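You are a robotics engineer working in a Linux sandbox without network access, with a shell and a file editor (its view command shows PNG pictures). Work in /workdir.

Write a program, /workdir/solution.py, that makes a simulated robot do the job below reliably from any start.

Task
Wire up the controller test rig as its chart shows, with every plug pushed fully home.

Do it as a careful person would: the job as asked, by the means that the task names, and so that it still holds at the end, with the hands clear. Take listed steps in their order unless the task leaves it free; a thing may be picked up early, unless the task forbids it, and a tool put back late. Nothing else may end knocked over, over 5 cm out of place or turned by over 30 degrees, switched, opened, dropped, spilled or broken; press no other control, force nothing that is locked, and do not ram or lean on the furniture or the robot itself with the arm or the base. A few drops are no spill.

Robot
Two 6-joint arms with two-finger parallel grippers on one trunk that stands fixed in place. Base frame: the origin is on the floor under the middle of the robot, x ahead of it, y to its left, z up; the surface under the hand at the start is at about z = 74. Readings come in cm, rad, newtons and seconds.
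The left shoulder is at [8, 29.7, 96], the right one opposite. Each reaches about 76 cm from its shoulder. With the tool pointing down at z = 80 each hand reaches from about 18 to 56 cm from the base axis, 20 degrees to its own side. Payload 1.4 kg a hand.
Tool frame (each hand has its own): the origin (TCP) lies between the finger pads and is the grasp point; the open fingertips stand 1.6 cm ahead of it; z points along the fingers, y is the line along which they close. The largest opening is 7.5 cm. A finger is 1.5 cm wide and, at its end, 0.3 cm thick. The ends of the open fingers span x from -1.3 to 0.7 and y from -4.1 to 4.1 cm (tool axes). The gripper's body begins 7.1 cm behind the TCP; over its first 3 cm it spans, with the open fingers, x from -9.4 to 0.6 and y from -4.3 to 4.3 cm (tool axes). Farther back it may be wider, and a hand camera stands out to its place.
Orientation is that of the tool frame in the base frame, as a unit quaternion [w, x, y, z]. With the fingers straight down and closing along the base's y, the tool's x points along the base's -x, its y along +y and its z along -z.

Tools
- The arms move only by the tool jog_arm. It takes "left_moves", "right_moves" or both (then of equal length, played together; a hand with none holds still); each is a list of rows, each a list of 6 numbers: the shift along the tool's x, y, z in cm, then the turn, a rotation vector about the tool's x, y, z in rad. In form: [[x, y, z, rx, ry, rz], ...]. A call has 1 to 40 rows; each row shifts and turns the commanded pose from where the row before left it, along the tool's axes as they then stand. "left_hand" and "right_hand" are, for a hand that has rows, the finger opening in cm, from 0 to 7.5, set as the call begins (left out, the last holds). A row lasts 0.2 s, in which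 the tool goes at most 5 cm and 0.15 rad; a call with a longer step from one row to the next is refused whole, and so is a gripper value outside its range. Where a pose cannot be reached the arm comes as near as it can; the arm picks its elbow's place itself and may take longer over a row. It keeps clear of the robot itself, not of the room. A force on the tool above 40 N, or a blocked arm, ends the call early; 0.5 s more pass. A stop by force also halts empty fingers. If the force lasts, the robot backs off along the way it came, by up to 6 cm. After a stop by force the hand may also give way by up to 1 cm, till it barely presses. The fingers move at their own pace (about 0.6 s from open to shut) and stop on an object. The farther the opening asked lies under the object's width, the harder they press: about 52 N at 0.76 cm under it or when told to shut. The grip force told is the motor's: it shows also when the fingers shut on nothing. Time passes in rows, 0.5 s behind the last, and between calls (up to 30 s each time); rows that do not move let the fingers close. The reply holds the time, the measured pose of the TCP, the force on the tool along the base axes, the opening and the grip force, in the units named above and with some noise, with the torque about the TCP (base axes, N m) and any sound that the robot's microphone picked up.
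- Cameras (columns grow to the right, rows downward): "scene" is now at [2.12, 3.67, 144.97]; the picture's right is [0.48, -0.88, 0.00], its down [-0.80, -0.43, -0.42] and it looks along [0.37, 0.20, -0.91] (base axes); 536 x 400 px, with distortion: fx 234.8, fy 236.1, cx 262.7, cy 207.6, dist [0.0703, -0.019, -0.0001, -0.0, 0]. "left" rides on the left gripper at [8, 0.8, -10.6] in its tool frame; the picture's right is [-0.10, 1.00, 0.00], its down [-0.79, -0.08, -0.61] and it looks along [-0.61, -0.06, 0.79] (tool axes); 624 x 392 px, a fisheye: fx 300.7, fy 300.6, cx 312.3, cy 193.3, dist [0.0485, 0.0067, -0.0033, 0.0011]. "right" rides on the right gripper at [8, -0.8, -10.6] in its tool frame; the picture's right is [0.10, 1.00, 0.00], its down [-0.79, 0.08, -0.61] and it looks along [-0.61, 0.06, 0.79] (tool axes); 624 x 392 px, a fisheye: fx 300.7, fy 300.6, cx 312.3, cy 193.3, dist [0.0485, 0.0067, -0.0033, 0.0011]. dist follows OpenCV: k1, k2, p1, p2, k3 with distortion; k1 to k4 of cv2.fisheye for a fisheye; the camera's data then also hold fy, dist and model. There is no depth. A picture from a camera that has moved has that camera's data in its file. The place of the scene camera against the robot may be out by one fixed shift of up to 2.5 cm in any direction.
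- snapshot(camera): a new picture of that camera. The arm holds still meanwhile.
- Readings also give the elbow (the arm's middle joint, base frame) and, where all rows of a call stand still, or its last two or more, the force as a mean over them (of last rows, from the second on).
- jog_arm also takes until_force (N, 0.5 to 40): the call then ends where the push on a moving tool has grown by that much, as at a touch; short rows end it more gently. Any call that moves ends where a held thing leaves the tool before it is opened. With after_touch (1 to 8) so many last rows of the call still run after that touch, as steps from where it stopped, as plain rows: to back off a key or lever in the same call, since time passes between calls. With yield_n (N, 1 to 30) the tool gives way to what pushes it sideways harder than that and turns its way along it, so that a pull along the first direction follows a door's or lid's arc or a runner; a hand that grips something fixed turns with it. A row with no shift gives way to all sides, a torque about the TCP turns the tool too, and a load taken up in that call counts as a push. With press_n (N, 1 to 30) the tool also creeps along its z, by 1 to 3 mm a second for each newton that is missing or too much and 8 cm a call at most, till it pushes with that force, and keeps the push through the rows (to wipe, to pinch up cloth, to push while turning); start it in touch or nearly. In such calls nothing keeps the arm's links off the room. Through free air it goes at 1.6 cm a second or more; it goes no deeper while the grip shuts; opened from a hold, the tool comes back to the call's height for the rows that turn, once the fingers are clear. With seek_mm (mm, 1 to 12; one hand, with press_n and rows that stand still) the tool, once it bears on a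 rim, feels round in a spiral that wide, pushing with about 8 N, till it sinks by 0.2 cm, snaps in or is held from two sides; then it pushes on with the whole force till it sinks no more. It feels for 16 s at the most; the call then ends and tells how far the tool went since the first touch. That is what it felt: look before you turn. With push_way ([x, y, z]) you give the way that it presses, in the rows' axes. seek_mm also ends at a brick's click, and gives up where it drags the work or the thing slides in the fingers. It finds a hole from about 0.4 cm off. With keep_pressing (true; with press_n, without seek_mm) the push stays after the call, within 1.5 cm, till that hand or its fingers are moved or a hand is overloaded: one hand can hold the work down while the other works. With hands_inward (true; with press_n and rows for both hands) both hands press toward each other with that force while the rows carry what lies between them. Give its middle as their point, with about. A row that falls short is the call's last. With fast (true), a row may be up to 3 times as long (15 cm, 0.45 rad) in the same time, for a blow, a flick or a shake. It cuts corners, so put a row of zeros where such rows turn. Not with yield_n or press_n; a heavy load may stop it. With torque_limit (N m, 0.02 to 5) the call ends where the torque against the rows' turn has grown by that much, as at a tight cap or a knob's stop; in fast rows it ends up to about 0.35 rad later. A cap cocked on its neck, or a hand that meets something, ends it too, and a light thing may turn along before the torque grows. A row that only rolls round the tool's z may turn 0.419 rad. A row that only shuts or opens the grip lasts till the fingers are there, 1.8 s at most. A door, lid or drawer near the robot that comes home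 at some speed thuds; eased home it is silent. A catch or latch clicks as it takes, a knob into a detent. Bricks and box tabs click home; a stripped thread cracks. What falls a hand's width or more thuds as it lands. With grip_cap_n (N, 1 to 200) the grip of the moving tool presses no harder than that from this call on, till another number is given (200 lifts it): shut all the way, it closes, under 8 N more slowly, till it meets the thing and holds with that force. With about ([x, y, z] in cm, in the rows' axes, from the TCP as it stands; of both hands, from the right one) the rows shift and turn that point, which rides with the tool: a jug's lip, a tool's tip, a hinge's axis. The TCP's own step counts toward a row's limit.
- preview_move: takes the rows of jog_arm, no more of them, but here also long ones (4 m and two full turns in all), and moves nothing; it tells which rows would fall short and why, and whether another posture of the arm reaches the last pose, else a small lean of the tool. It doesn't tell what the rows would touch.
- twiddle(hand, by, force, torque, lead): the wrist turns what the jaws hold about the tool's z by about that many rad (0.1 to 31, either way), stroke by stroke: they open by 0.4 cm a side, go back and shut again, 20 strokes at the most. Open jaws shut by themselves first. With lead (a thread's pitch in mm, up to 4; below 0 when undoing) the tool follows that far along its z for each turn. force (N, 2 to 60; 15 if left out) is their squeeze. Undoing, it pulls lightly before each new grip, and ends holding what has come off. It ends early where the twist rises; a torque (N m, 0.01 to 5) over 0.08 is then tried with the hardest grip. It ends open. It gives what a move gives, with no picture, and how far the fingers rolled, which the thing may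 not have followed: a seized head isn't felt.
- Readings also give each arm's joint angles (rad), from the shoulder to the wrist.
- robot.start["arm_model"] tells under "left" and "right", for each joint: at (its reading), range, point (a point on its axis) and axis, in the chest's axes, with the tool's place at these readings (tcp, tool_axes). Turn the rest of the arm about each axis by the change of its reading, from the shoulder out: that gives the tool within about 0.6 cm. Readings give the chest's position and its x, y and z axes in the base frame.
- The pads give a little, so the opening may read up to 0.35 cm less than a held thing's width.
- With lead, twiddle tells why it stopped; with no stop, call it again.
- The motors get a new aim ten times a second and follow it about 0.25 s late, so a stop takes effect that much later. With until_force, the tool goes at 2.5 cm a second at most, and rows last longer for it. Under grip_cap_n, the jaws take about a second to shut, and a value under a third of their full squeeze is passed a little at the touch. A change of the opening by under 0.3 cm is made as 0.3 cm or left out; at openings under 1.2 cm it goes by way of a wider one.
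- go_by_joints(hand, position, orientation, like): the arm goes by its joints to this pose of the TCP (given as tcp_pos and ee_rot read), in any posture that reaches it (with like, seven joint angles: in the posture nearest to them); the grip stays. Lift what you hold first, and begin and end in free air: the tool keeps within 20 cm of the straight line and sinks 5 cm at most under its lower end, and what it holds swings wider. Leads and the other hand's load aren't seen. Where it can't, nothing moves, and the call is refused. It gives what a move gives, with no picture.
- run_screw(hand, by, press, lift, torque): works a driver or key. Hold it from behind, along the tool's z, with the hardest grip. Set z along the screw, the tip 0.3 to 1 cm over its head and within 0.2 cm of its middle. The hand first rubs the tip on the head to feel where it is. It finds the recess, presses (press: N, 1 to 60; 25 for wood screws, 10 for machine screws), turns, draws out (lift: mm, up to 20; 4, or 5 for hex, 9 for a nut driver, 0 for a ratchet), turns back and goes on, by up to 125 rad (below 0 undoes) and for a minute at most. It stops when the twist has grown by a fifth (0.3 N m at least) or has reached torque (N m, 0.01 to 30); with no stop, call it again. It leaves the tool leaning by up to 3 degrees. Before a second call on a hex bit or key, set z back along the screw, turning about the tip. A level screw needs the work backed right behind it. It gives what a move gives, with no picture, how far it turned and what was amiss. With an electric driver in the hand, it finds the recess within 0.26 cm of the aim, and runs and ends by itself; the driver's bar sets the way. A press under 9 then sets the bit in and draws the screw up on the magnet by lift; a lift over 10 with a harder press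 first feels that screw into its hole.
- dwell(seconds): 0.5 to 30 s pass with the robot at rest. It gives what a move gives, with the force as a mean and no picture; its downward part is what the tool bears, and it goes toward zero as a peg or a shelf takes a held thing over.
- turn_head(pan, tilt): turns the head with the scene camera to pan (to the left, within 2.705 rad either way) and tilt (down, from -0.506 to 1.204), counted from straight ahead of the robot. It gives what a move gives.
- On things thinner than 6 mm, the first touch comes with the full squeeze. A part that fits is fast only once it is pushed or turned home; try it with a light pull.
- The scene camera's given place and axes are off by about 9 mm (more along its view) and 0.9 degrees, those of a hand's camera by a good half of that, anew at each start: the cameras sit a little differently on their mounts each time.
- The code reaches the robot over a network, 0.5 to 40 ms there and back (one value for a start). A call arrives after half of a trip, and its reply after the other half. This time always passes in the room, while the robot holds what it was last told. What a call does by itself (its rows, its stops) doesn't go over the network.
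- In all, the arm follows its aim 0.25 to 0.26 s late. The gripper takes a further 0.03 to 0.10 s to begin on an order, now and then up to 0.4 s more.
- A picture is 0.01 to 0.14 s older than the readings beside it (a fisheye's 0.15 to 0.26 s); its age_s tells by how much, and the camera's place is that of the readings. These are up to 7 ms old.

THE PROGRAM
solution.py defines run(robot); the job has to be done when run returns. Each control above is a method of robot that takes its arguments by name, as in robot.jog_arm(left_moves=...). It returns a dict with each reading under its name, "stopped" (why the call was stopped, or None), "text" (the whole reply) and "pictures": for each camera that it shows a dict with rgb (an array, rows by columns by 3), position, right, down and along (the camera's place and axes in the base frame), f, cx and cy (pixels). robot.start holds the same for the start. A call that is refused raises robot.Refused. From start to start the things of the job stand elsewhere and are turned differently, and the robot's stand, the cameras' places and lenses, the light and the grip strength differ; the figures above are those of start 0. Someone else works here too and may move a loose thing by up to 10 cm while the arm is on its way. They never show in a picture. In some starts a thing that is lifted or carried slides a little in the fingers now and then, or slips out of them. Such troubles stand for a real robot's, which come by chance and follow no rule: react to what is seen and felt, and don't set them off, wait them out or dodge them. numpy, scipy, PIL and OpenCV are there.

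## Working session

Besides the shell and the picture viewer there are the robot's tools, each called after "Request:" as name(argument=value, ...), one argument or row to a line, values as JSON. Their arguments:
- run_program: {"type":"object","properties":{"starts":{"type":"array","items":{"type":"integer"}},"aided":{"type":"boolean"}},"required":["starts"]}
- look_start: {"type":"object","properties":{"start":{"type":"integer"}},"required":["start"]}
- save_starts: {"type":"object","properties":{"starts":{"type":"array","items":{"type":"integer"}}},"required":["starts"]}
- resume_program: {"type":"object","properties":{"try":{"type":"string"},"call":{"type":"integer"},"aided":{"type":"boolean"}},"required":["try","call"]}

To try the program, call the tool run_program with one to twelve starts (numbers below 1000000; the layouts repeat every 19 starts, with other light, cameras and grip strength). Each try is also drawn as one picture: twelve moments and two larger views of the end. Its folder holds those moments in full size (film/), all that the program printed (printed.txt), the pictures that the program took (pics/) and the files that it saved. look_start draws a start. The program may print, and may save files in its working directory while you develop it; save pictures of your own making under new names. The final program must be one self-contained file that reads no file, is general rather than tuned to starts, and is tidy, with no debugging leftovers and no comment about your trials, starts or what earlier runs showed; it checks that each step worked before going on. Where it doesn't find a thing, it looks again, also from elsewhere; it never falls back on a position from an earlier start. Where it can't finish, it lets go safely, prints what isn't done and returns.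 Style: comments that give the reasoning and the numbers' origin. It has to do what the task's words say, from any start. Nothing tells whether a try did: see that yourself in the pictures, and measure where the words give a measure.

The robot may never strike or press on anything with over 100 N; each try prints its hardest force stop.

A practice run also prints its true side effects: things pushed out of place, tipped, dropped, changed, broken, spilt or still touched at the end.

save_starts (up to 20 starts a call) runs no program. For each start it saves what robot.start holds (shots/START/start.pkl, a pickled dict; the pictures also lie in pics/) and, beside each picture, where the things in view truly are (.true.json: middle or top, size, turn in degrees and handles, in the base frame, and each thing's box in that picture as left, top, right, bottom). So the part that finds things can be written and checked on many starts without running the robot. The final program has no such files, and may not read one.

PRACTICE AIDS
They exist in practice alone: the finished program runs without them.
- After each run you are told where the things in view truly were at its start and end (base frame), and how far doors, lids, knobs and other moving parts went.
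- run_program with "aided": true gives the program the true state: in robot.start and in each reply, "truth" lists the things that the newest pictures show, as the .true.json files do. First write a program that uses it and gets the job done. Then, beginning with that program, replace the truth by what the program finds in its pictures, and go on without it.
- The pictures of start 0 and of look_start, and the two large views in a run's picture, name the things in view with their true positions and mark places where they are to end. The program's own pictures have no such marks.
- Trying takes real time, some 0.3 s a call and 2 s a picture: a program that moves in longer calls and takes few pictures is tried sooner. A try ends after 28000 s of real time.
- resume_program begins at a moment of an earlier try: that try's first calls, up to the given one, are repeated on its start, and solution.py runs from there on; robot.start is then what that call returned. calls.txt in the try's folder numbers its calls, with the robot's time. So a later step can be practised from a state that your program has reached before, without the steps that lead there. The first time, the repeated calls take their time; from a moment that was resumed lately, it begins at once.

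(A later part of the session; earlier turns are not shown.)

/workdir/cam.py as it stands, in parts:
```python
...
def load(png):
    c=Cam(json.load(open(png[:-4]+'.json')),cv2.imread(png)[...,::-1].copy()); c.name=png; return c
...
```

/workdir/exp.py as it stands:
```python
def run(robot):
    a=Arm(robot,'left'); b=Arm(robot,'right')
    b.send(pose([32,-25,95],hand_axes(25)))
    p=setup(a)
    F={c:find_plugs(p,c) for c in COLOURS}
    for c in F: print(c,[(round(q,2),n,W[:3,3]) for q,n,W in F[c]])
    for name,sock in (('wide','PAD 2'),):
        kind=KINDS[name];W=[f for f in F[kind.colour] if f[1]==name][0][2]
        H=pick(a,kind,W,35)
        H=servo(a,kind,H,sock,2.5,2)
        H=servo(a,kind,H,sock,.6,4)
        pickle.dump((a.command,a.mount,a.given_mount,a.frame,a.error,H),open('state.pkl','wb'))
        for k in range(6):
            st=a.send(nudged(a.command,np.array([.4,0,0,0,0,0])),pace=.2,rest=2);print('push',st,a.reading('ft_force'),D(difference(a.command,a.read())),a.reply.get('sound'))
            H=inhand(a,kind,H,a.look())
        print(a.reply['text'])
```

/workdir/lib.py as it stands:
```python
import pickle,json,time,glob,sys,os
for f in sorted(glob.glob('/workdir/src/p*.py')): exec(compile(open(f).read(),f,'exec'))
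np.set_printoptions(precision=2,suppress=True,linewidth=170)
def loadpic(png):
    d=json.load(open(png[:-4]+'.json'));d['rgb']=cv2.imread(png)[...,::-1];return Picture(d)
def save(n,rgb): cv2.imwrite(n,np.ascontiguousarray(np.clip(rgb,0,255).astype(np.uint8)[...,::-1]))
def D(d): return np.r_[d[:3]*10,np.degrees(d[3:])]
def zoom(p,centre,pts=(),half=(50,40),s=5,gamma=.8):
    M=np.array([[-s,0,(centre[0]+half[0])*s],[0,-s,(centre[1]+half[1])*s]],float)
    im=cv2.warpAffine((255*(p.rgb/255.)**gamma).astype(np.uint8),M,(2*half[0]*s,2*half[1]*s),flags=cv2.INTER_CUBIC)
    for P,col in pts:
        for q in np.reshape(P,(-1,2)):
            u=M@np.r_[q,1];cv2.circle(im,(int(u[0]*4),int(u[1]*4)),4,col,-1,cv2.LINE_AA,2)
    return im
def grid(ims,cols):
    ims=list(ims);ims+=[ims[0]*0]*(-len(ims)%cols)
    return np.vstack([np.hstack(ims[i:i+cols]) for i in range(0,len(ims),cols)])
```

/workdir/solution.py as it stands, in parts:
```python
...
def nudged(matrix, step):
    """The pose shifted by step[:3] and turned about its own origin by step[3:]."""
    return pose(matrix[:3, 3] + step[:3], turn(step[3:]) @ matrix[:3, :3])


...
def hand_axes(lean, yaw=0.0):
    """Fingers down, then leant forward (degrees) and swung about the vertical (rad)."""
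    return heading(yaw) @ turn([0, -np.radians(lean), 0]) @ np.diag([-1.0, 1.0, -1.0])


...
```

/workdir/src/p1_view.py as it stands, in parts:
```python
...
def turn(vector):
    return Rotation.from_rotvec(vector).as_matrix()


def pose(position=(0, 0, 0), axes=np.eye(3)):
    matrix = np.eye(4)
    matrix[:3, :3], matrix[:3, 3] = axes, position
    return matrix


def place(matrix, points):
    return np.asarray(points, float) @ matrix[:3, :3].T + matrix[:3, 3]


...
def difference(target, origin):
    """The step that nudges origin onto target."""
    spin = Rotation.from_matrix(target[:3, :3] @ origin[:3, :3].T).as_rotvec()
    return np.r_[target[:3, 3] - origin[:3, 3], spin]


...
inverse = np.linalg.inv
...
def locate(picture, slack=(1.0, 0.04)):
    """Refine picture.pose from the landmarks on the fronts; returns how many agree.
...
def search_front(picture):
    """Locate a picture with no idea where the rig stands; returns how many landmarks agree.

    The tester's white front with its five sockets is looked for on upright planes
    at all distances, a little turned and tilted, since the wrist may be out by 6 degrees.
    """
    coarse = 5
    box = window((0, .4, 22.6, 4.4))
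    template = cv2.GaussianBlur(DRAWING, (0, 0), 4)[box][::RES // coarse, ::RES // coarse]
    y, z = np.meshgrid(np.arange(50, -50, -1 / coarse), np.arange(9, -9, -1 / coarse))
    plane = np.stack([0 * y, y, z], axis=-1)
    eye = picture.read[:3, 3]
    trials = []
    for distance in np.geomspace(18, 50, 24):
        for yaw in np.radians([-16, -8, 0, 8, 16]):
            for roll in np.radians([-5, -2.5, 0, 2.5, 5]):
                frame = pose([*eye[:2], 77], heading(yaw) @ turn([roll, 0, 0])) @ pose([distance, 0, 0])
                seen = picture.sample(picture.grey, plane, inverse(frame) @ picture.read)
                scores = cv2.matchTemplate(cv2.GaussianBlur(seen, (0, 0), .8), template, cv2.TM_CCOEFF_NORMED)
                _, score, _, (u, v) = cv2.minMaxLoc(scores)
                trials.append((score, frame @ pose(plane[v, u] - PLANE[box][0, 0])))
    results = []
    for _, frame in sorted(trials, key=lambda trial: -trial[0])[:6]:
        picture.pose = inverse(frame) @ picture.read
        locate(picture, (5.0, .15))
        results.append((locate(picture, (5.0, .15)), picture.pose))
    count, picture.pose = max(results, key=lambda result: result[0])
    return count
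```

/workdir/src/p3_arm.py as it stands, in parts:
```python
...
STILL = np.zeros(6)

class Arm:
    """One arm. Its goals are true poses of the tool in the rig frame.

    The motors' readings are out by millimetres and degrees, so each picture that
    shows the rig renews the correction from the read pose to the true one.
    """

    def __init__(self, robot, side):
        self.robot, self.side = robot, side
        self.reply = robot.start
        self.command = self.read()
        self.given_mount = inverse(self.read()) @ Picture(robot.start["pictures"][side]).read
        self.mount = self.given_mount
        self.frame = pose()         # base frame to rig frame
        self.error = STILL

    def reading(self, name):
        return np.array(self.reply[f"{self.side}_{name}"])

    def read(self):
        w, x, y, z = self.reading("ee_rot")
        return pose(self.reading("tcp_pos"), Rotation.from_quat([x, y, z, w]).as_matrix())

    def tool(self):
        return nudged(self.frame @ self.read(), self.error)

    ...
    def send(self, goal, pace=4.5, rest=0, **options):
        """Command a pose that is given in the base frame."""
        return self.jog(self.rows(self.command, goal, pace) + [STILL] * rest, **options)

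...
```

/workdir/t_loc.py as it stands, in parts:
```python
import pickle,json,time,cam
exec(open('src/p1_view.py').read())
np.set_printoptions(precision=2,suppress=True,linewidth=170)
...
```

```bash
cd /workdir; python - <<'E'
s=open('src/p1_view.py').read()
s=s.replace("""    eye = picture.read[:3, 3]
    trials = []""","""    # A faint checker keeps blank areas, whose correlation is 0 / 0, from winning.
    checker = (np.indices(y.shape).sum(0) % 2 * 4).astype(np.float32)
    eye = picture.read[:3, 3]
    trials = []""")
s=s.replace("""                scores = cv2.matchTemplate(cv2.GaussianBlur(seen, (0, 0), .8), template, cv2.TM_CCOEFF_NORMED)
""","""                seen = cv2.GaussianBlur(seen, (0, 0), .8) + checker
                scores = cv2.matchTemplate(seen, template, cv2.TM_CCOEFF_NORMED)
""")
open('src/p1_view.py','w').write(s)
E
cat > t_search.py <<'E'
from lib import *
fs=['runs/006_start8/pics/003_left.png','runs/003_start8/pics/003_left.png','runs/003_start8/pics/004_right.png','runs/004_start13/pics/011_left.png','runs/004_start13/pics/016_left.png']
for f in fs:
    p=loadpic(f);t=time.time();n=search_front(p);print(f,n,D(difference(p.pose,inverse(pose([47.6,14.5,77.2]))@p.read)),time.time()-t)
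E
python t_search.py
```

```text
runs/006_start8/pics/003_left.png 25 [-6.05 -3.63 -4.05 -1.03 -0.69  0.27] 2.2318975925445557
runs/003_start8/pics/003_left.png 22 [-14.74  -7.34   2.57  -1.22   2.33   1.3 ] 2.2734694480895996
runs/003_start8/pics/004_right.png 12 [  8.88 -12.1   -1.99  -2.52   3.07   3.13] 2.2272629737854004
runs/004_start13/pics/011_left.png 18 [-10.55   5.32  -4.51  -0.58  -3.82  -2.32] 1.9935302734375
runs/004_start13/pics/016_left.png 22 [-9.84  3.65 -4.95 -1.29 -3.66 -2.18] 2.1434326171875
```

```bash
cd /workdir; cat src/p*.py exp_head.py exp.py > solution.py
```

```text
(no output)
```

Request:
run_program(
  starts=[8],
)

```text
start 8: the program ran to its end; ended at 36 s after 40 calls; force stops 0; side effects: rig yellow lead b is still touched; picture: runs/008_start8/film.png
truly, at the start (base frame, cm): green lead middle [31.2, 38.5, 74.2]; green audio plug middle [41.0, 45.5, 74.5], turned -77.0 degrees; green audio plug middle [43.1, 36.6, 74.5], turned -77.0 degrees; yellow lead middle [32.1, 26.6, 74.2]; yellow slim data plug middle [43.7, 27.9, 74.5], turned -107.0 degrees; yellow wide data plug middle [41.2, 19.0, 74.5], turned -107.0 degrees; red lead middle [27.3, 8.6, 74.2]; red barrel plug middle [39.1, 9.8, 74.6], turned -107.0 degrees; red barrel plug middle [36.3, 1.0, 74.6], turned -107.0 degrees; blue lead middle [29.2, -9.1, 74.2]; blue video plug middle [39.5, -3.2, 74.6], turned -83.0 degrees; blue video plug middle [40.6, -12.3, 74.6], turned -83.0 degrees; door lever middle [8.9, 52.2, 102.1], turned to -0.0 degrees (shut 0.0, open 40.0); stick module carton middle [37.0, -28.6, 75.0], turned -90.0 degrees; battery carton middle [46.0, -28.6, 74.9], turned -90.0 degrees; spares box left side middle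 [29.0, -37.2, 74.1], turned to 0.0 degrees (shut 90.0, open 0.0)
truly, at the end (base frame, cm): green lead middle [31.2, 38.5, 74.2]; green audio plug middle [41.0, 45.5, 74.5], turned -77.0 degrees; green audio plug middle [43.1, 36.6, 74.5], turned -77.0 degrees; yellow lead middle [34.5, 20.0, 74.9]; yellow slim data plug middle [43.8, 27.7, 74.5], turned -82.0 degrees; yellow wide data plug middle [46.2, 14.5, 77.2], turned -91.0 degrees; red lead middle [27.3, 8.6, 74.2]; red barrel plug middle [39.1, 9.8, 74.6], turned -107.0 degrees; red barrel plug middle [36.3, 1.0, 74.6], turned -107.0 degrees; blue lead middle [29.2, -9.1, 74.2]; blue video plug middle [39.5, -3.2, 74.6], turned -83.0 degrees; blue video plug middle [40.6, -12.3, 74.6], turned -83.0 degrees; stick module carton middle [37.0, -28.6, 75.0], turned -90.0 degrees; spares box left side middle [29.0, -37.2, 74.1], turned to 0.0 degrees (shut 90.0, open 0.0); spares box left back ear middle [37.3, -37.2, 74.1], turned to 0.0 degrees (shut 90.0, open 0.0); battery carton middle [46.0, -28.6, 74.9], turned -90.0 degrees
truly, parts that move: door lever turns from 0 (shut) to 40 (open) degrees: -0 at the start, -0 to -0 on the way, -0 at the end; spares box left side turns from 90 (shut) to 0 (open) degrees: 0 at the start, 0 to 0 on the way, 0 at the end; spares box left back ear turns from 90 (shut) to 0 (open) degrees: 0 at the start, 0 to 0 on the way, 0 at the end
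.09  0.29 -0.55 -0.1  -0.41 -0.01]
  inhand 19 1.0 [ 0.17  0.04  0.04 -0.08 -0.48  0.15] corner in plug [-1.98 -0.01 -0.54] tip [-0.95  0.19 -0.25] rot [0.26 0.35 0.15]
servo 0.6 [ 3.62 -1.59  2.07 -0.24 -0.43 -0.17]
  inhand 18 0.96 [-0.37  0.   -0.02  0.01  0.69 -0.06] corner in plug [-1.94 -0.02 -0.57] tip [-0.46 -0.11  0.05] rot [ 0.01  0.45 -0.28]
push None [-2.2 -0.2  0.6] [ 2.6  -1.39  0.36  0.1  -0.5  -1.19] None
  inhand 18 0.99 [ 0.08 -0.03 -0.03  0.01 -0.24 -0.01] corner in plug [-1.95 -0.01 -0.55] tip [ 0.11 -0.11  0.13] rot [-0.1  -0.1  -0.18]
push None [-5.4  0.4  1.2] [ 5.5  -1.89  1.36 -0.08 -1.23 -1.01] None
  inhand 18 0.99 [ 0.32  0.07 -0.18 -0.03  0.11  0.24] corner in plug [-1.98 -0.01 -0.54] tip [ 0.2  -0.09 -0.03] rot [-0.04  0.75 -0.18]
push None [-7.9  2.1  6.7] [ 9.   -2.29  1.46 -0.37 -1.81 -0.87] None
  inhand 18 0.97 [-0.35 -0.01  0.08 -0.03  0.33 -0.02] corner in plug [-1.94 -0.01 -0.56] tip [ 0.2  -0.08 -0.05] rot [ 0.28  1.65 -0.38]
push None [-11.5   1.9  12.6] [11.2  -2.79  1.46 -0.88 -2.42 -0.81] None
  inhand 17 1.0 [ 0.07  0.    0.01  0.01 -0.06  0.02] corner in plug [-1.95 -0.01 -0.56] tip [ 0.33 -0.04 -0.05] rot [ 0.74  2.3  -0.49]
push None [-16.8   1.7  20.3] [14.7  -3.09  1.76 -1.22 -3.48 -0.57] None
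  inhand 17 1.0 [ 0.23 -0.01 -0.03  0.03 -0.32 -0.01] corner in plug [-1.98 -0.01 -0.54] tip [ 0.37 -0.04 -0.07] rot [ 1.11  2.91 -0.77]
push None [-18.6   0.4  20.6] [18.4  -3.89  2.36 -1.14 -4.09 -0.43] None
  inhand 17 0.99 [-0.15 -0.    0.76  0.05 -1.94  0.  ] corner in plug [-1.98 -0.01 -0.55] tip [ 0.37 -0.05 -0.06] rot [ 1.07  1.73 -1.  ]
clock: 35.5
left_tcp_pos: [45.09, 14.57, 78.04]
left_ee_rot: [0.283, 0.007, 0.959, 0.02]
left_ft_force: [-18.6, 0.4, 20.6]
left_mean force: [-18.17, 1.22, 20.71]
left_wrist_torque: [-0.04, -0.53, 0.06]
left_finger_gap: 1.59
left_grip_force: 52.3
left_joint angles: [0.445, 0.55, 0.0, 2.037, 0.04, 1.84, 0.36]
left_elbow: [20.3, 23.21, 118.51]
right_tcp_pos: [31.63, -25.19, 95.06]
right_ee_rot: [0.215, 0.005, 0.977, -0.004]
right_ft_force: [0.5, -0.3, 0.3]
right_mean force: [0.42, 0.0, 0.18]
right_wrist_torque: [-0.03, 0.0, -0.03]
right_finger_gap: 7.51
right_grip_force: 0.0
right_joint angles: [0.215, -0.265, 0.0, 2.183, 0.801, 1.67, 0.204]
right_elbow: [1.2, -31.0, 121.5]
left joints allow a turn about the tool's z of: [2.443, -1.745]
chest position: [-0.07, 0.01, 96.01]
chest axes: [[1.0, 0.0, 0.0007], [0.0, 1.0, 0.0001], [-0.0007, -0.0001, 1.0]]
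head pan, tilt: [0.356, 1.077]
```

```bash
cd /workdir; head -c 4500 runs/008_start8/printed.txt; ls runs/008_start8/pics | grep png | tr '\n' ' '
```

```text
front 25 [-48.2  -14.86 -77.61] [ 0.56 -0.18  1.69 -1.03 -0.69  0.27]
mount 0.9797297297297297 [ 1.56 -4.19  1.73 -0.02 -0.   -0.1 ]
marks 14 [ 2.27  1.76  4.34 -0.83 -1.08  0.65]
green [(np.float64(1.0), 'audio', array([-3.93, 22.3 , -2.68])), (np.float64(1.0), 'audio', array([-6.12, 31.27, -2.67]))]
yellow [(np.float64(0.95), 'slim', array([-3.01, 13.1 , -2.71])), (np.float64(0.93), 'wide', array([-5.69,  4.23, -2.65]))]
red [(np.float64(0.98), 'barrel', array([-10.54, -13.84,  -2.62])), (np.float64(0.95), 'barrel', array([-7.82, -5.05, -2.62]))]
blue [(np.float64(0.97), 'video', array([ -7.32, -17.55,  -2.6 ])), (np.float64(0.95), 'video', array([ -6.23, -26.69,  -2.6 ]))]
hover 17 1.0 [ 0.79 -0.26 -0.45  0.46  1.78 -0.64] [-2.1   0.77  1.86  0.1   1.02  0.92]
hover 16 1.0 [-0.22 -0.03  0.26 -0.21 -0.06 -0.05] [-1.36 -1.76  1.1  -0.15  0.33  0.58]
down stopped in row 6 (left hand): the force on the tool changed by as much as was asked; the commanded pose now lies on the row's line, as far along as the tool got [-2.16  1.84  2.1   0.17  0.28  0.33] [-2.8 -1.3  5.4]
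at mat 15 0.9896907216494846 [ 0.79 -0.09 -0.12 -0.15 -1.02 -0.08] corner [-7.59  4.77  0.06]
gap 1.59 52.0
  inhand 14 0.93 [ 0.75 -0.09  0.01  0.03  0.87 -0.84] corner in plug [-1.85 -0.02 -0.61] tip [-4.81  3.96 -2.65] rot [  0.26   3.07 -17.92]
  inhand 18 0.94 [ 0.36 -0.07 -0.23  0.02 -0.33 -0.18] corner in plug [-1.89 -0.02 -0.58] tip [-4.78  3.94  0.44] rot [  0.22   2.62 -18.06]
servo 2.5 [ 20.98 -49.59  -6.18  -0.25  -2.6   18.01]
  inhand 21 0.95 [ 0.88  0.02 -0.08 -0.07 -0.7   0.01] corner in plug [-1.98 -0.02 -0.55] tip [-2.36  0.05  0.08] rot [-0.38 -0.38 -0.81]
servo 2.5 [-0.99 -0.78 -0.4   0.42  0.39  0.96]
  inhand 20 0.98 [-0.14  0.01 -0.01 -0.04  0.2  -0.03] corner in plug [-1.97 -0.02 -0.55] tip [-2.34  0.08 -0.04] rot [0.04 0.34 0.21]
servo 0.6 [17.83 -0.59  0.36 -0.04 -0.35 -0.19]
  inhand 19 1.0 [ 0.41  0.03  0.01 -0.07 -0.49  0.14] corner in plug [-2.01 -0.02 -0.54] tip [-0.58  0.02 -0.01] rot [-0.29 -0.73  1.24]
servo 0.6 [ 0.53  0.49  0.58  0.26  0.77 -1.26]
  inhand 18 0.99 [-0.46 -0.03  0.04 -0.04  0.48 -0.11] corner in plug [-1.96 -0.02 -0.56] tip [-0.57 -0.03  0.07] rot [0.13 0.4  0.04]
servo 0.6 [-0.09  0.29 -0.55 -0.1  -0.41 -0.01]
  inhand 19 1.0 [ 0.17  0.04  0.04 -0.08 -0.48  0.15] corner in plug [-1.98 -0.01 -0.54] tip [-0.95  0.19 -0.25] rot [0.26 0.35 0.15]
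servo 0.6 [ 3.62 -1.59  2.07 -0.24 -0.43 -0.17]
  inhand 18 0.96 [-0.37  0.   -0.02  0.01  0.69 -0.06] corner in plug [-1.94 -0.02 -0.57] tip [-0.46 -0.11  0.05] rot [ 0.01  0.45 -0.28]
push None [-2.2 -0.2  0.6] [ 2.6  -1.39  0.36  0.1  -0.5  -1.19] None
  inhand 18 0.99 [ 0.08 -0.03 -0.03  0.01 -0.24 -0.01] corner in plug [-1.95 -0.01 -0.55] tip [ 0.11 -0.11  0.13] rot [-0.1  -0.1  -0.18]
push None [-5.4  0.4  1.2] [ 5.5  -1.89  1.36 -0.08 -1.23 -1.01] None
  inhand 18 0.99 [ 0.32  0.07 -0.18 -0.03  0.11  0.24] corner in plug [-1.98 -0.01 -0.54] tip [ 0.2  -0.09 -0.03] rot [-0.04  0.75 -0.18]
push None [-7.9  2.1  6.7] [ 9.   -2.29  1.46 -0.37 -1.81 -0.87] None
  inhand 18 0.97 [-0.35 -0.01  0.08 -0.03  0.33 -0.02] corner in plug [-1.94 -0.01 -0.56] tip [ 0.2  -0.08 -0.05] rot [ 0.28  1.65 -0.38]
push None [-11.5   1.9  12.6] [11.2  -2.79  1.46 -0.88 -2.42 -0.81] None
  inhand 17 1.0 [ 0.07  0.    0.01  0.01 -0.06  0.02] corner in plug [-1.95 -0.01 -0.56] tip [ 0.33 -0.04 -0.05] rot [ 0.74  2.3  -0.49]
push None [-16.8   1.7  20.3] [14.7  -3.09  1.76 -1.22 -3.48 -0.57] None
  inhand 17 1.0 [ 0.23 -0.01 -0.03  0.03 -0.32 -0.01] corner in plug [-1.98 -0.01 -0.54] tip [ 0.37 -0.04 -0.07] rot [ 1.11  2.91 -0.77]
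push None [-18.6   0.4  20.6] [18.4  -3.89  2.36 -1.14 -4.09 -0.43] None
  inhand 17 0.99 [-0.15 -0.    0.76  0.05 -1.94  0.  ] corner in plug [-1.98 -0.01 -0.55] tip [ 0.37 -0.05 -0.06] rot [ 1.07  1.73 -1.  ]
clock: 35.5
left_tcp_pos: [45.09, 14.57, 78.04]
left_ee_rot: [0.283, 0.007, 0.959, 0.02]
left_ft_force: [-18.6, 0.4, 20.6]
left_mean force: [-18.17, 1.22, 20.71]
left_wrist_torque: [-0.04, -0.53, 0.06]
left_finger_gap: 1.59
left_grip_force: 52.3
left_joint angles: [0.445, 0.55, 0.0, 2.037, 0.04, 1.84, 0.36]
left_elbow: [20.3, 23.21, 118.51]
right_tcp_pos: [31.63, -25.19, 95.06]
right_ee_rot: [0.215, 0.005, 0.977, -0.004]
right_ft_force: [0.5, -0.3, 0.3]
right_mean force: [0.42, 0.0, 0.18]
right_wrist_torque: [-0.03, 0.0, -0.03]
right_finger_gap: 7.51
right_grip_force: 0.0
right_joint angles: [0.215, -0.265, 0.0, 2.183, 0.801, 1.67, 0.204]
right_elbow: 000_left.png 000_right.png 000_scene.png 003_left.png 006_left.png 007_left.png 009_left.png 012_left.png 014_left.png 016_left.png 018_left.png 021_left.png 023_left.png 025_left.png 027_left.png 030_left.png 032_left.png 034_left.png 036_left.png 039_left.png 041_left.png 043_left.png 045_left.png 
```

View /workdir/runs/008_start8/film.png

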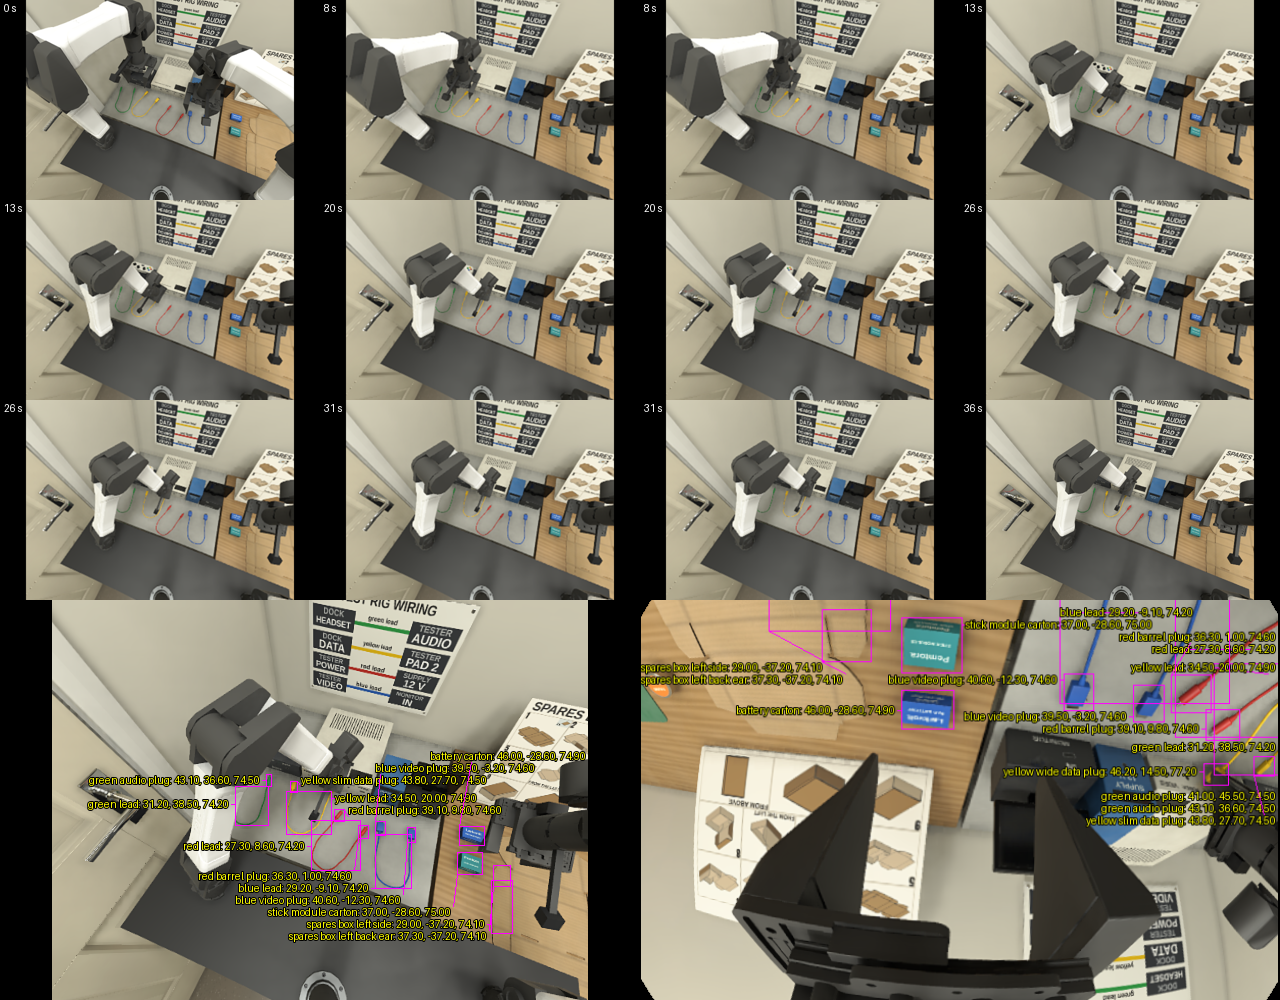

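```bash
cd /workdir; cat > t.py <<'E'
from lib import *
R='runs/008_start8/pics/'
ims=[loadpic(R+f'{n:03d}_left.png').rgb[::-1,::-1] for n in (14,18,27,45)]
save('v/a.png',grid(ims,2))
s=pickle.load(open('shots/8/start.pkl','rb'));print(s.keys());print(json.dumps(s['arm_model']['left'],default=lambda x:np.asarray(x).tolist()));print(s['left_joint angles'])
E
python t.py; tail -5 runs/008_start8/calls.txt | cut -c1-300
```

```text
dict_keys(['stopped', 'text', 'clock', 'left_tcp_pos', 'left_ee_rot', 'left_ft_force', 'left_wrist_torque', 'left_finger_gap', 'left_grip_force', 'left_joint angles', 'left_elbow', 'right_tcp_pos', 'right_ee_rot', 'right_ft_force', 'right_wrist_torque', 'right_finger_gap', 'right_grip_force', 'right_joint angles', 'right_elbow', 'chest position', 'chest axes', 'head pan, tilt', 'pictures', 'arm_model'])
{"at": [0.17453, 0.09617, 0.0, 1.56923, 1.4673, 1.56992, 0.16528], "range": [[-2.58309, 3.01942], [-1.53589, 2.05949], [0.0, 0.0], [0.03491, 3.05433], [-1.53589, 1.53589], [0.03491, 3.10669], [-2.05949, 2.05949]], "point": [[6.0, 30.0, -4.09], [7.97, 29.65, 0.0], [7.97, 29.65, 0.0], [10.47, 29.21, 26.28], [35.04, 24.88, 29.94], [39.0, 24.18, 22.57], [35.14, 24.86, 19.01]], "axis": [[0.0, 0.0, -1.0], [0.1737, 0.9848, 0.0], [0.0, 0.0, 0.0], [0.1737, 0.9848, 0.0], [0.1737, 0.9848, 0.0], [0.9848, -0.1737, 0.0089], [-0.0087, 0.0024, 1.0]], "slides": [false, false, false, false, false, false, false], "tcp": [30.85, 24.87, 5.87], "tool_axes": [[-0.9999, 0.0092, -0.0087], [0.0092, 1.0, -0.0023], [0.0087, -0.0024, -1.0]]}
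[0.175, 0.096, 0.0, 1.569, 1.468, 1.571, 0.166]
36 32.7 s snapshot
37 34.1 s jog_arm
38 34.1 s snapshot
39 35.5 s jog_arm
40 35.6 s snapshot
```

View /workdir/v/a.png

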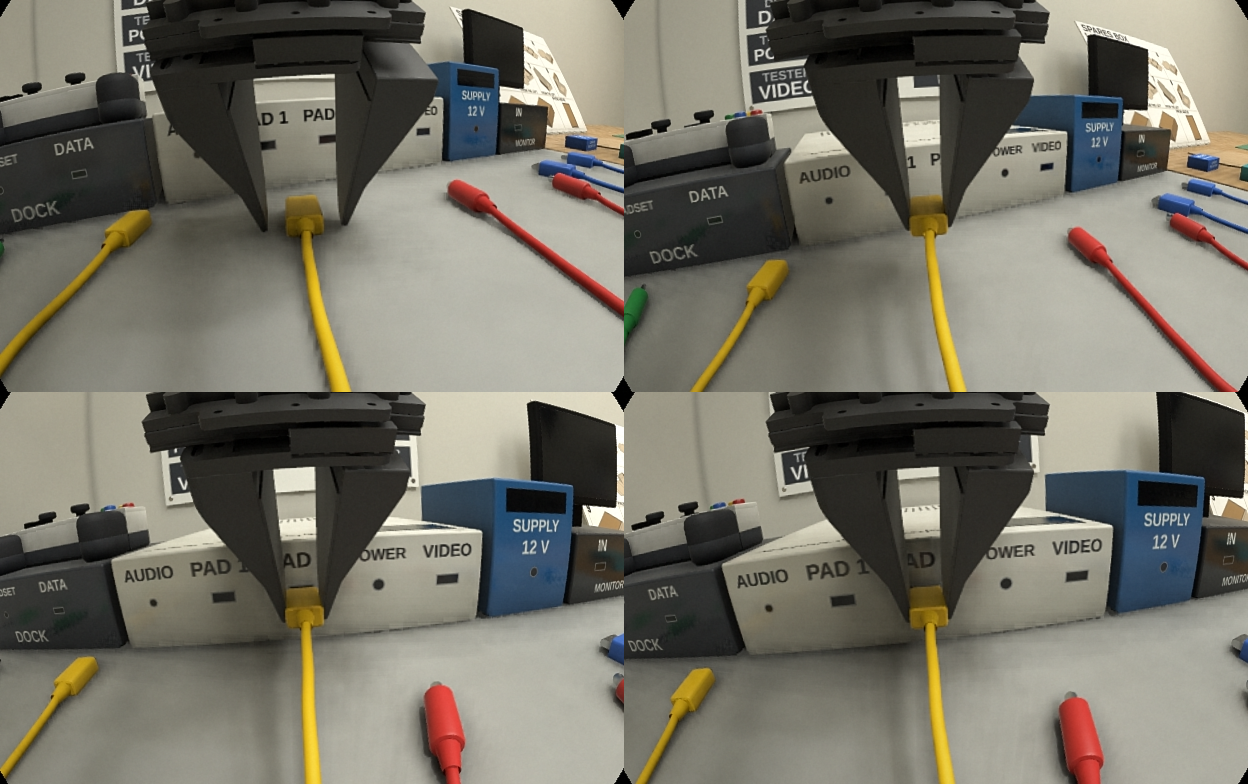

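```bash
cd /workdir; cat > t.py <<'E'
from lib import *
s=pickle.load(open('shots/8/start.pkl','rb'));m=s['arm_model']['left']
def fk(q):
    T=np.eye(4);ax=[];pt=[]
    for i in (0,1,3,4,5,6):
        a,p=np.array(m['axis'][i]),np.array(m['point'][i])
        ax.append(T[:3,:3]@a);pt.append(place(T,p))
        R=turn(a*(q[i]-m['at'][i]));T=T@pose(p-R@p,R)
    tcp=place(T,m['tcp'])
    return tcp,np.array([np.r_[np.cross(a,tcp-p),a] for a,p in zip(ax,pt)]).T
q=[0.445, 0.55, 0.0, 2.037, 0.04, 1.84, 0.36]
tcp,J=fk(q);print(tcp+[0,0,96]);print(J)
d=np.r_[1.84,-.389,.236,np.radians([-1.14,-4.09,-.43])]
dq=np.linalg.solve(J,d)
tau=-J.T@np.r_[-18.2,1.2,20.7,-4,-53,6]/100
print(np.degrees(dq),tau,tau/dq)
for K in ([80,80,80,10,10,10],[80,80,80,40,10,10],[80,80,80,40,15,15]):
    C=J@np.diag(1/(100*np.array(K)))@J.T
    print(K,D(C@np.r_[20,0,0,0,0,0]),D(C@np.r_[18.2,-1.2,-20.7,4,53,-6]))
E
python t.py
```

```text
[45.13 14.58 78.06]
[[-15.42 -16.19 -36.5  -20.56   5.78  -0.  ]
 [-39.13   7.72  17.41   9.81  15.46  -4.4 ]
 [ -0.   -39.95 -26.15  -8.15   2.55  -0.19]
 [  0.     0.43   0.43   0.43   0.79  -0.54]
 [  0.     0.9    0.9    0.9   -0.37  -0.04]
 [ -1.     0.     0.     0.     0.49   0.84]]
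[-0.41  0.82 -0.13 -5.18  0.22 -1.13] [-2.28  5.73 -0.94 -1.68  0.14  0.  ] [320.33 399.13 418.45  18.57  35.95  -0.02]
[80, 80, 80, 10, 10, 10] [137.06 -26.41  76.52  -8.19 -30.56   5.46] [ 32.41   0.34 -11.48  -2.03  -5.88   2.03]
[80, 80, 80, 40, 10, 10] [ 73.63   3.85  51.37  -0.58 -14.61   5.46] [  6.54  12.68 -21.74   1.07   0.62   2.03]
[80, 80, 80, 40, 15, 15] [ 71.4   -2.11  50.39  -2.32 -13.78   4.38] [  6.27  11.95 -21.86   0.86   0.72   1.9 ]
```

```bash
cd /workdir; cat > t.py <<'E'
from lib import *
R='runs/008_start8/pics/'
fr=pose([47.6,14.5,77.2])
for n in (21,23,25,27,30,32,34,36,39,41,43,45):
    p=loadpic(R+f'{n:03d}_left.png');rd=inverse(fr)@p.read;p.pose=rd.copy();locate(p,(3,.1));k=locate(p)
    print(n,k,D(difference(rd,pose([0,0,0],rd[:3,:3] if n==21 else R0))),D(difference(p.pose,rd)),json.load(open(R+f'{n:03d}_left.json')).get('age_s'))
    if n==21:R0=rd[:3,:3]
E
python t.py; cat runs/008_start8/calls.txt | tr '\n' ';'
```

```text
21 21 [-181.7    6.9   48.5    0.     0.     0. ] [-4.62 -2.05 -2.12 -0.91 -0.43  0.03] 0.215
23 20 [-181.4     3.4    49.1     0.47    0.48    0.89] [-4.3  -1.61 -2.3  -0.9  -0.41  0.2 ] 0.208
25 19 [-163.8     2.1    47.2     0.19   -0.09    1.97] [-5.12 -3.26 -1.89 -0.88 -0.42 -0.01] 0.192
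27 18 [-163.      4.     50.4     0.64    0.59    0.83] [-4.87 -2.88 -2.44 -0.88 -0.45  0.05] 0.208
30 19 [-166.3     6.4    48.      0.85    0.99    0.86] [-5.16 -3.24 -2.12 -0.87 -0.41 -0.01] 0.192
32 18 [-161.9     4.9    49.3     0.62    0.5     0.51] [-4.78 -3.47 -1.88 -0.9  -0.5  -0.04] 0.185
34 18 [-156.3     4.2    49.4     0.46    0.14    0.6 ] [-5.05 -2.95 -2.06 -0.87 -0.45 -0.02] 0.212
36 18 [-154.6     5.1    50.      0.57    0.82    0.4 ] [-5.52 -3.13 -2.01 -0.89 -0.38 -0.05] 0.195
39 18 [-153.5     5.5    51.2     0.93    1.41    0.26] [-5.78 -3.27 -1.79 -0.91 -0.41 -0.08] 0.188
41 17 [-151.6     5.9    52.7     1.38    2.14    0.16] [-5.75 -3.29 -1.27 -0.91 -0.43 -0.11] 0.205
43 17 [-150.      6.6    54.6     1.74    3.1    -0.09] [-6.34 -3.56 -0.75 -0.92 -0.45 -0.12] 0.198
45 17 [-149.      7.6    55.7     1.71    3.83   -0.26] [-6.54 -3.93 -0.79 -0.97 -0.42 -0.16] 0.215
1 1.7 s jog_arm;2 3.9 s jog_arm;3 3.9 s snapshot;4 8.1 s jog_arm;5 8.1 s snapshot;6 8.2 s snapshot;7 11.7 s jog_arm;8 11.7 s snapshot;9 13.1 s jog_arm;10 13.1 s snapshot;11 15.0 s jog_arm;12 15.0 s snapshot;13 16.4 s jog_arm;14 16.4 s snapshot;15 18.1 s jog_arm;16 18.1 s snapshot;17 19.9 s jog_arm;18 19.9 s snapshot;19 21.3 s jog_arm;20 21.3 s snapshot;21 22.7 s jog_arm;22 22.8 s snapshot;23 24.1 s jog_arm;24 24.2 s snapshot;25 25.6 s jog_arm;26 25.6 s snapshot;27 27.0 s jog_arm;28 27.0 s snapshot;29 28.4 s jog_arm;30 28.4 s snapshot;31 29.9 s jog_arm;32 29.9 s snapshot;33 31.3 s jog_arm;34 31.3 s snapshot;35 32.7 s jog_arm;36 32.7 s snapshot;37 34.1 s jog_arm;38 34.1 s snapshot;39 35.5 s jog_arm;40 35.6 s snapshot;
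```

```bash
cd /workdir; python - <<'E'
s=open('src/p3_arm.py').read()
s=s.replace('''class Arm:
''','''class Chain:
    """An arm's six joints, from the model that the robot gives."""

    JOINTS = [0, 1, 3, 4, 5, 6]     # the third entry is no joint on this arm

    def __init__(self, start, side):
        model = start["arm_model"][side]
        self.at, self.point, self.axis, self.range = (
            np.array(model[key])[self.JOINTS] for key in ("at", "point", "axis", "range"))
        self.chest = pose(start["chest position"], np.array(start["chest axes"]).T)
        self.tool = pose(model["tcp"], Rotation.from_matrix(np.array(model["tool_axes"]).T).as_matrix())

    def forward(self, angles):
        """The tool's pose in the base frame, and its step for a turn of each joint."""
        link, points, axes = self.chest, [], []
        for angle, point, axis in zip(angles - self.at, self.point, self.axis):
            points.append(place(link, point))
            axes.append(link[:3, :3] @ axis)
            spin = turn(axis * angle)
            link = link @ pose(point - spin @ point, spin)
        tool = link @ self.tool
        return tool, np.hstack([np.cross(axes, tool[:3, 3] - points), axes]).T

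    def solve(self, goal, angles):
        for _ in range(12):
            tool, slopes = self.forward(angles)
            angles = angles + np.clip(np.linalg.solve(slopes, difference(goal, tool)), -.4, .4)
        return angles


class Arm:
''')
s=s.replace('''        self.reply = robot.start
''','''        self.reply = robot.start
        self.chain = Chain(robot.start, side)
''')
s=s.replace('''    def tool(self):
        return nudged''','''    def angles(self):
        return self.reading("joint angles")[Chain.JOINTS]

    def tool(self):
        return nudged''')
open('src/p3_arm.py','w').write(s)
E
cat > exp.py <<'E'
LOG=[]
_jog=Arm.jog
def jog(self,rows,opening=None,**o):
    r=_jog(self,rows,opening,**o)
    LOG.append(dict(side=self.side,command=self.command.copy(),read=self.read(),q=self.angles(),F=self.reading('ft_force'),M=self.reading('wrist_torque'),mean=self.reply.get(self.side+'_mean force'),n=len(rows),text=self.reply['text']))
    return r
Arm.jog=jog
def run(robot):
    a=Arm(robot,'left'); b=Arm(robot,'right')
    b.send(pose([32,-25,95],hand_axes(25)))
    g=pose([43,14.5,78],hand_axes(35))
    a.send(nudged(g,np.array([-5,0,10,0,0,0])))
    a.send(g,rest=3)
    for k in range(4): a.jog([STILL]*3)
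    for k in range(4): a.send(nudged(a.command,np.array([.001*(-1)**k,0,0,0,0,0])),rest=3)
    for d in ([.1,0,0],[-.1,0,0],[0,0,.1],[0,0,-.1],[0,.1,0],[0,-.1,0]):
        for k in range(10): a.send(nudged(a.command,np.r_[d,0,0,0]),rest=2)
    # press on the tester's front with closed fingers
    a.send(pose([43,16.8,78],hand_axes(35)),rest=2,opening=0)
    for k in range(20):
        a.send(nudged(a.command,np.array([.3,0,0,0,0,0])),rest=2)
        if np.linalg.norm(a.reading('ft_force'))>25:break
    for k in range(10):
        a.send(nudged(a.command,np.array([-.3,0,0,0,0,0])),rest=2)
    pickle.dump(LOG,open('log.pkl','wb'))
E
cat src/p*.py exp_head.py exp.py > solution.py
```

```text
(no output)
```

Request:
run_program(
  starts=[8],
)

```text
start 8: the program ran to its end; ended at 112 s after 97 calls; force stops 0; side effects: none; picture: runs/009_start8/film.png
truly, at the start (base frame, cm): green lead middle [31.2, 38.5, 74.2]; green audio plug middle [41.0, 45.5, 74.5], turned -77.0 degrees; green audio plug middle [43.1, 36.6, 74.5], turned -77.0 degrees; yellow lead middle [32.1, 26.6, 74.2]; yellow slim data plug middle [43.7, 27.9, 74.5], turned -107.0 degrees; yellow wide data plug middle [41.2, 19.0, 74.5], turned -107.0 degrees; red lead middle [27.3, 8.6, 74.2]; red barrel plug middle [39.1, 9.8, 74.6], turned -107.0 degrees; red barrel plug middle [36.3, 1.0, 74.6], turned -107.0 degrees; blue lead middle [29.2, -9.1, 74.2]; blue video plug middle [39.5, -3.2, 74.6], turned -83.0 degrees; blue video plug middle [40.6, -12.3, 74.6], turned -83.0 degrees; door lever middle [8.9, 52.2, 102.1], turned to -0.0 degrees (shut 0.0, open 40.0); stick module carton middle [37.0, -28.6, 75.0], turned -90.0 degrees; battery carton middle [46.0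, -28.6, 74.9], turned -90.0 degrees; spares box left side middle [29.0, -37.2, 74.1], turned to 0.0 degrees (shut 90.0, open 0.0)
truly, at the end (base frame, cm): green lead middle [31.2, 38.5, 74.2]; green audio plug middle [41.0, 45.5, 74.5], turned -77.0 degrees; green audio plug middle [43.1, 36.6, 74.5], turned -77.0 degrees; yellow lead middle [32.1, 26.6, 74.2]; yellow slim data plug middle [43.7, 27.9, 74.5], turned -107.0 degrees; yellow wide data plug middle [41.2, 19.0, 74.5], turned -107.0 degrees; red lead middle [27.3, 8.6, 74.2]; red barrel plug middle [39.1, 9.8, 74.6], turned -107.0 degrees; red barrel plug middle [36.3, 1.0, 74.6], turned -107.0 degrees; blue lead middle [29.2, -9.1, 74.2]; blue video plug middle [39.5, -3.2, 74.6], turned -83.0 degrees; blue video plug middle [40.6, -12.3, 74.6], turned -83.0 degrees; stick module carton middle [37.0, -28.6, 75.0], turned -90.0 degrees; spares box left side middle [29.0, -37.2, 74.1], turned to 0.0 degrees (shut 90.0, open 0.0); spares box left back ear middle [37.3, -37.2, 74.1], turned to 0.0 degrees (shut 90.0, open 0.0); battery carton middle [46.0, -28.6, 74.9], turned -90.0 degrees
truly, parts that move: door lever turns from 0 (shut) to 40 (open) degrees: -0 at the start, -0 to -0 on the way, -0 at the end; spares box left side turns from 90 (shut) to 0 (open) degrees: 0 at the start, 0 to 0 on the way, 0 at the end; spares box left back ear turns from 90 (shut) to 0 (open) degrees: 0 at the start, 0 to 0 on the way, 0 at the end
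```

```bash
cd /workdir; cat > t.py <<'E'
from lib import *
import matplotlib; matplotlib.use('Agg'); import matplotlib.pyplot as plt
L=pickle.load(open('runs/009_start8/log.pkl','rb'));s=pickle.load(open('shots/8/start.pkl','rb'))
ch=Chain(s,'left');L=[l for l in L if l['side']=='left'][1:]
Q=[];C=[];T=[];E=[]
for l in L:
    q=ch.solve(l['read'],l['q']);c=ch.solve(l['command'],l['q']);t,J=ch.forward(q)
    F=l['mean'] if l['mean'] is not None else l['F']
    Q.append(q);C.append(c);T.append(-J.T@np.r_[F,100*l['M']]/100);E.append(D(difference(l['command'],l['read'])))
Q,C,T,E=map(np.array,(Q,C,T,E))
print(np.degrees(Q[5]-L[5]['q']))
f,ax=plt.subplots(6,2,figsize=(16,13))
for i in range(6):
    ax[i,0].plot(np.degrees(Q[:,i]-C[0,i]),'.-');ax[i,0].plot(np.degrees(C[:,i]-C[0,i]),'.-');ax[i,0].grid()
    ax[i,1].plot(np.degrees(C[:,i]-Q[:,i]),'.-');a2=ax[i,1].twinx();a2.plot(T[:,i],'r.-');ax[i,1].grid()
plt.tight_layout();plt.savefig('v/a.png',dpi=85)
print(L[-12]['text'][:200])
E
python t.py
```

```text
Traceback (most recent call last):
  File "/workdir/t.py", line 2, in <module>
    import matplotlib; matplotlib.use('Agg'); import matplotlib.pyplot as plt
    ^^^^^^^^^^^^^^^^^
ModuleNotFoundError: No module named 'matplotlib'
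```

```bash
cd /workdir; cat >> lib.py <<'E'
def plot(series,w=640,h=160,title=''):
    im=np.full((h,w,3),255,np.uint8);lo=min(np.min(s) for s in series);hi=max(np.max(s) for s in series)+1e-9
    cols=[(0,0,220),(230,120,0),(0,150,0),(200,0,0)]
    y0=int(h-8-(0-lo)/(hi-lo)*(h-16));cv2.line(im,(0,y0),(w,y0),(200,200,200))
    for s,c in zip(series,cols):
        P=np.c_[45+np.arange(len(s))/max(len(s)-1,1)*(w-50),h-8-(np.array(s)-lo)/(hi-lo)*(h-16)].astype(np.int32)
        cv2.polylines(im,[P],False,c,1,cv2.LINE_AA)
        for p in P: cv2.circle(im,tuple(map(int,p)),1,c,-1)
    for t,y in ((f'{hi:.2f} {title}',12),(f'{lo:.2f}',h-4)): cv2.putText(im,t,(0,y),0,.4,(0,0,0))
    im[-1]=0;return im
E
cat > t.py <<'E'
from lib import *
L=pickle.load(open('runs/009_start8/log.pkl','rb'));s=pickle.load(open('shots/8/start.pkl','rb'))
ch=Chain(s,'left');L=[l for l in L if l['side']=='left'][1:]
Q=[];C=[];T=[];E=[]
for l in L:
    q=ch.solve(l['read'],l['q']);c=ch.solve(l['command'],l['q']);t,J=ch.forward(q)
    F=l['mean'] if l['mean'] is not None else l['F']
    Q.append(q);C.append(c);T.append(-J.T@np.r_[F,100*l['M']]/100);E.append(D(difference(l['command'],l['read'])))
Q,C,T,E=map(np.array,(Q,C,T,E))
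print(np.degrees(Q[5]-L[5]['q']))
ims=[]
for i in range(6):
    ims+=[plot([np.degrees(Q[:69,i]-C[0,i]),np.degrees(C[:69,i]-C[0,i])],title=f'q{i+1} read(blue) cmd(orange)'),plot([np.degrees(C[:,i]-Q[:,i]),T[:,i]],title='lag deg (blue), torque (orange)')]
save('v/a.png',grid(ims,2))
print(np.c_[np.degrees(C-Q),T][66:])
E
python t.py
```

```text
[ 0.04  0.06 -0.01  0.03  0.12  0.07]
[[ 0.09  0.19 -0.37  0.33  0.3   0.62  0.14 -0.13 -0.79 -0.46 -0.06  0.11]
 [-0.03  0.23 -0.07  0.15  0.28  0.53  0.15  0.01 -0.58 -0.36 -0.09  0.1 ]
 [-0.05  0.27 -0.23  0.3   0.38  0.49  0.21 -0.07 -0.57 -0.33 -0.09  0.05]
 [ 0.14 -0.17 -0.12 -0.37 -0.15 -0.26 -0.07 -0.04  0.66  0.39  0.03 -0.06]
 [-0.03  0.15 -0.18 -0.27 -0.25 -0.35 -0.07 -0.39 -0.6  -0.29  0.05 -0.  ]
 [-0.06  0.58 -0.59  0.13 -0.19 -0.35 -0.02  0.06 -0.48 -0.31  0.02 -0.06]
 [ 0.04  0.5  -0.36  0.25 -0.09 -0.24 -0.06  0.03 -0.57 -0.32 -0.01 -0.02]
 [-0.09  0.55 -0.24  0.32 -0.18 -0.44  0.04 -0.04 -0.72 -0.42 -0.05  0.03]
 [-0.04  0.41 -0.15  0.37 -0.15 -0.4  -0.03  0.03 -0.56 -0.32  0.   -0.02]
 [ 0.15  0.37 -0.19  0.64  0.03 -0.25 -0.07 -0.11 -0.82 -0.46  0.    0.  ]
 [-0.02  0.16  0.11  0.37 -0.14 -0.39 -0.24  0.09 -0.56 -0.33  0.05 -0.01]
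 [ 0.09  0.29 -0.05  0.43 -0.07 -0.29  0.05 -0.01 -0.7  -0.4  -0.05  0.  ]
 [ 0.06  0.24  0.02  0.4  -0.05 -0.21  0.03  0.03 -0.6  -0.34 -0.05  0.01]
 [-0.05  0.2  -0.27  0.71 -0.11 -0.3  -0.14 -0.15 -0.77 -0.45  0.03  0.01]
 [-0.2   0.4  -0.24  0.32 -0.27 -0.43 -0.26 -0.05 -1.01 -0.57  0.06 -0.04]
 [-0.19  0.61 -0.29 -0.53  0.03 -0.34 -0.48  1.88 -0.74 -0.69 -0.04  0.  ]
 [-0.27  0.72 -0.18 -1.63  0.06 -0.41 -1.01  3.53 -0.78 -0.98  0.04  0.01]
 [-0.33  0.91 -0.3  -2.32  0.17 -0.32 -1.36  5.42 -0.52 -1.13  0.05 -0.04]
 [-0.3   1.15 -0.33 -3.22  0.42 -0.32 -1.61  6.02 -0.55 -1.31  0.08 -0.05]
 [-0.22  0.78  0.12 -3.1   0.57 -0.14 -1.27  5.33  0.76 -0.42  0.03 -0.02]
 [-0.1   0.33  0.13 -1.97  0.77 -0.01 -0.65  2.64  0.57 -0.05  0.06 -0.03]
 [ 0.01  0.06  0.11 -1.04  0.72  0.06 -0.18  0.8   0.5   0.19  0.03 -0.03]
 [ 0.09 -0.33  0.18 -0.63  0.66  0.29 -0.04  0.01  0.61  0.36  0.08 -0.08]
 [ 0.05 -0.31  0.23 -0.72  0.54  0.28 -0.04 -0.03  0.73  0.47  0.05  0.01]
 [ 0.02 -0.35  0.24 -0.69  0.59  0.47  0.08 -0.23  0.49  0.31  0.01  0.02]
 [ 0.02 -0.39  0.42 -0.81  0.62  0.59 -0.23 -0.01  0.76  0.45  0.15  0.  ]
 [ 0.04 -0.42  0.47 -0.82  0.63  0.6   0.06 -0.03  0.74  0.43  0.03  0.02]
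 [ 0.12 -0.41  0.43 -0.79  0.68  0.67  0.07 -0.1   0.66  0.41  0.02  0.02]
 [ 0.14 -0.34  0.13 -0.54  0.73  0.8   0.18 -0.09  0.57  0.33 -0.03  0.03]]
```

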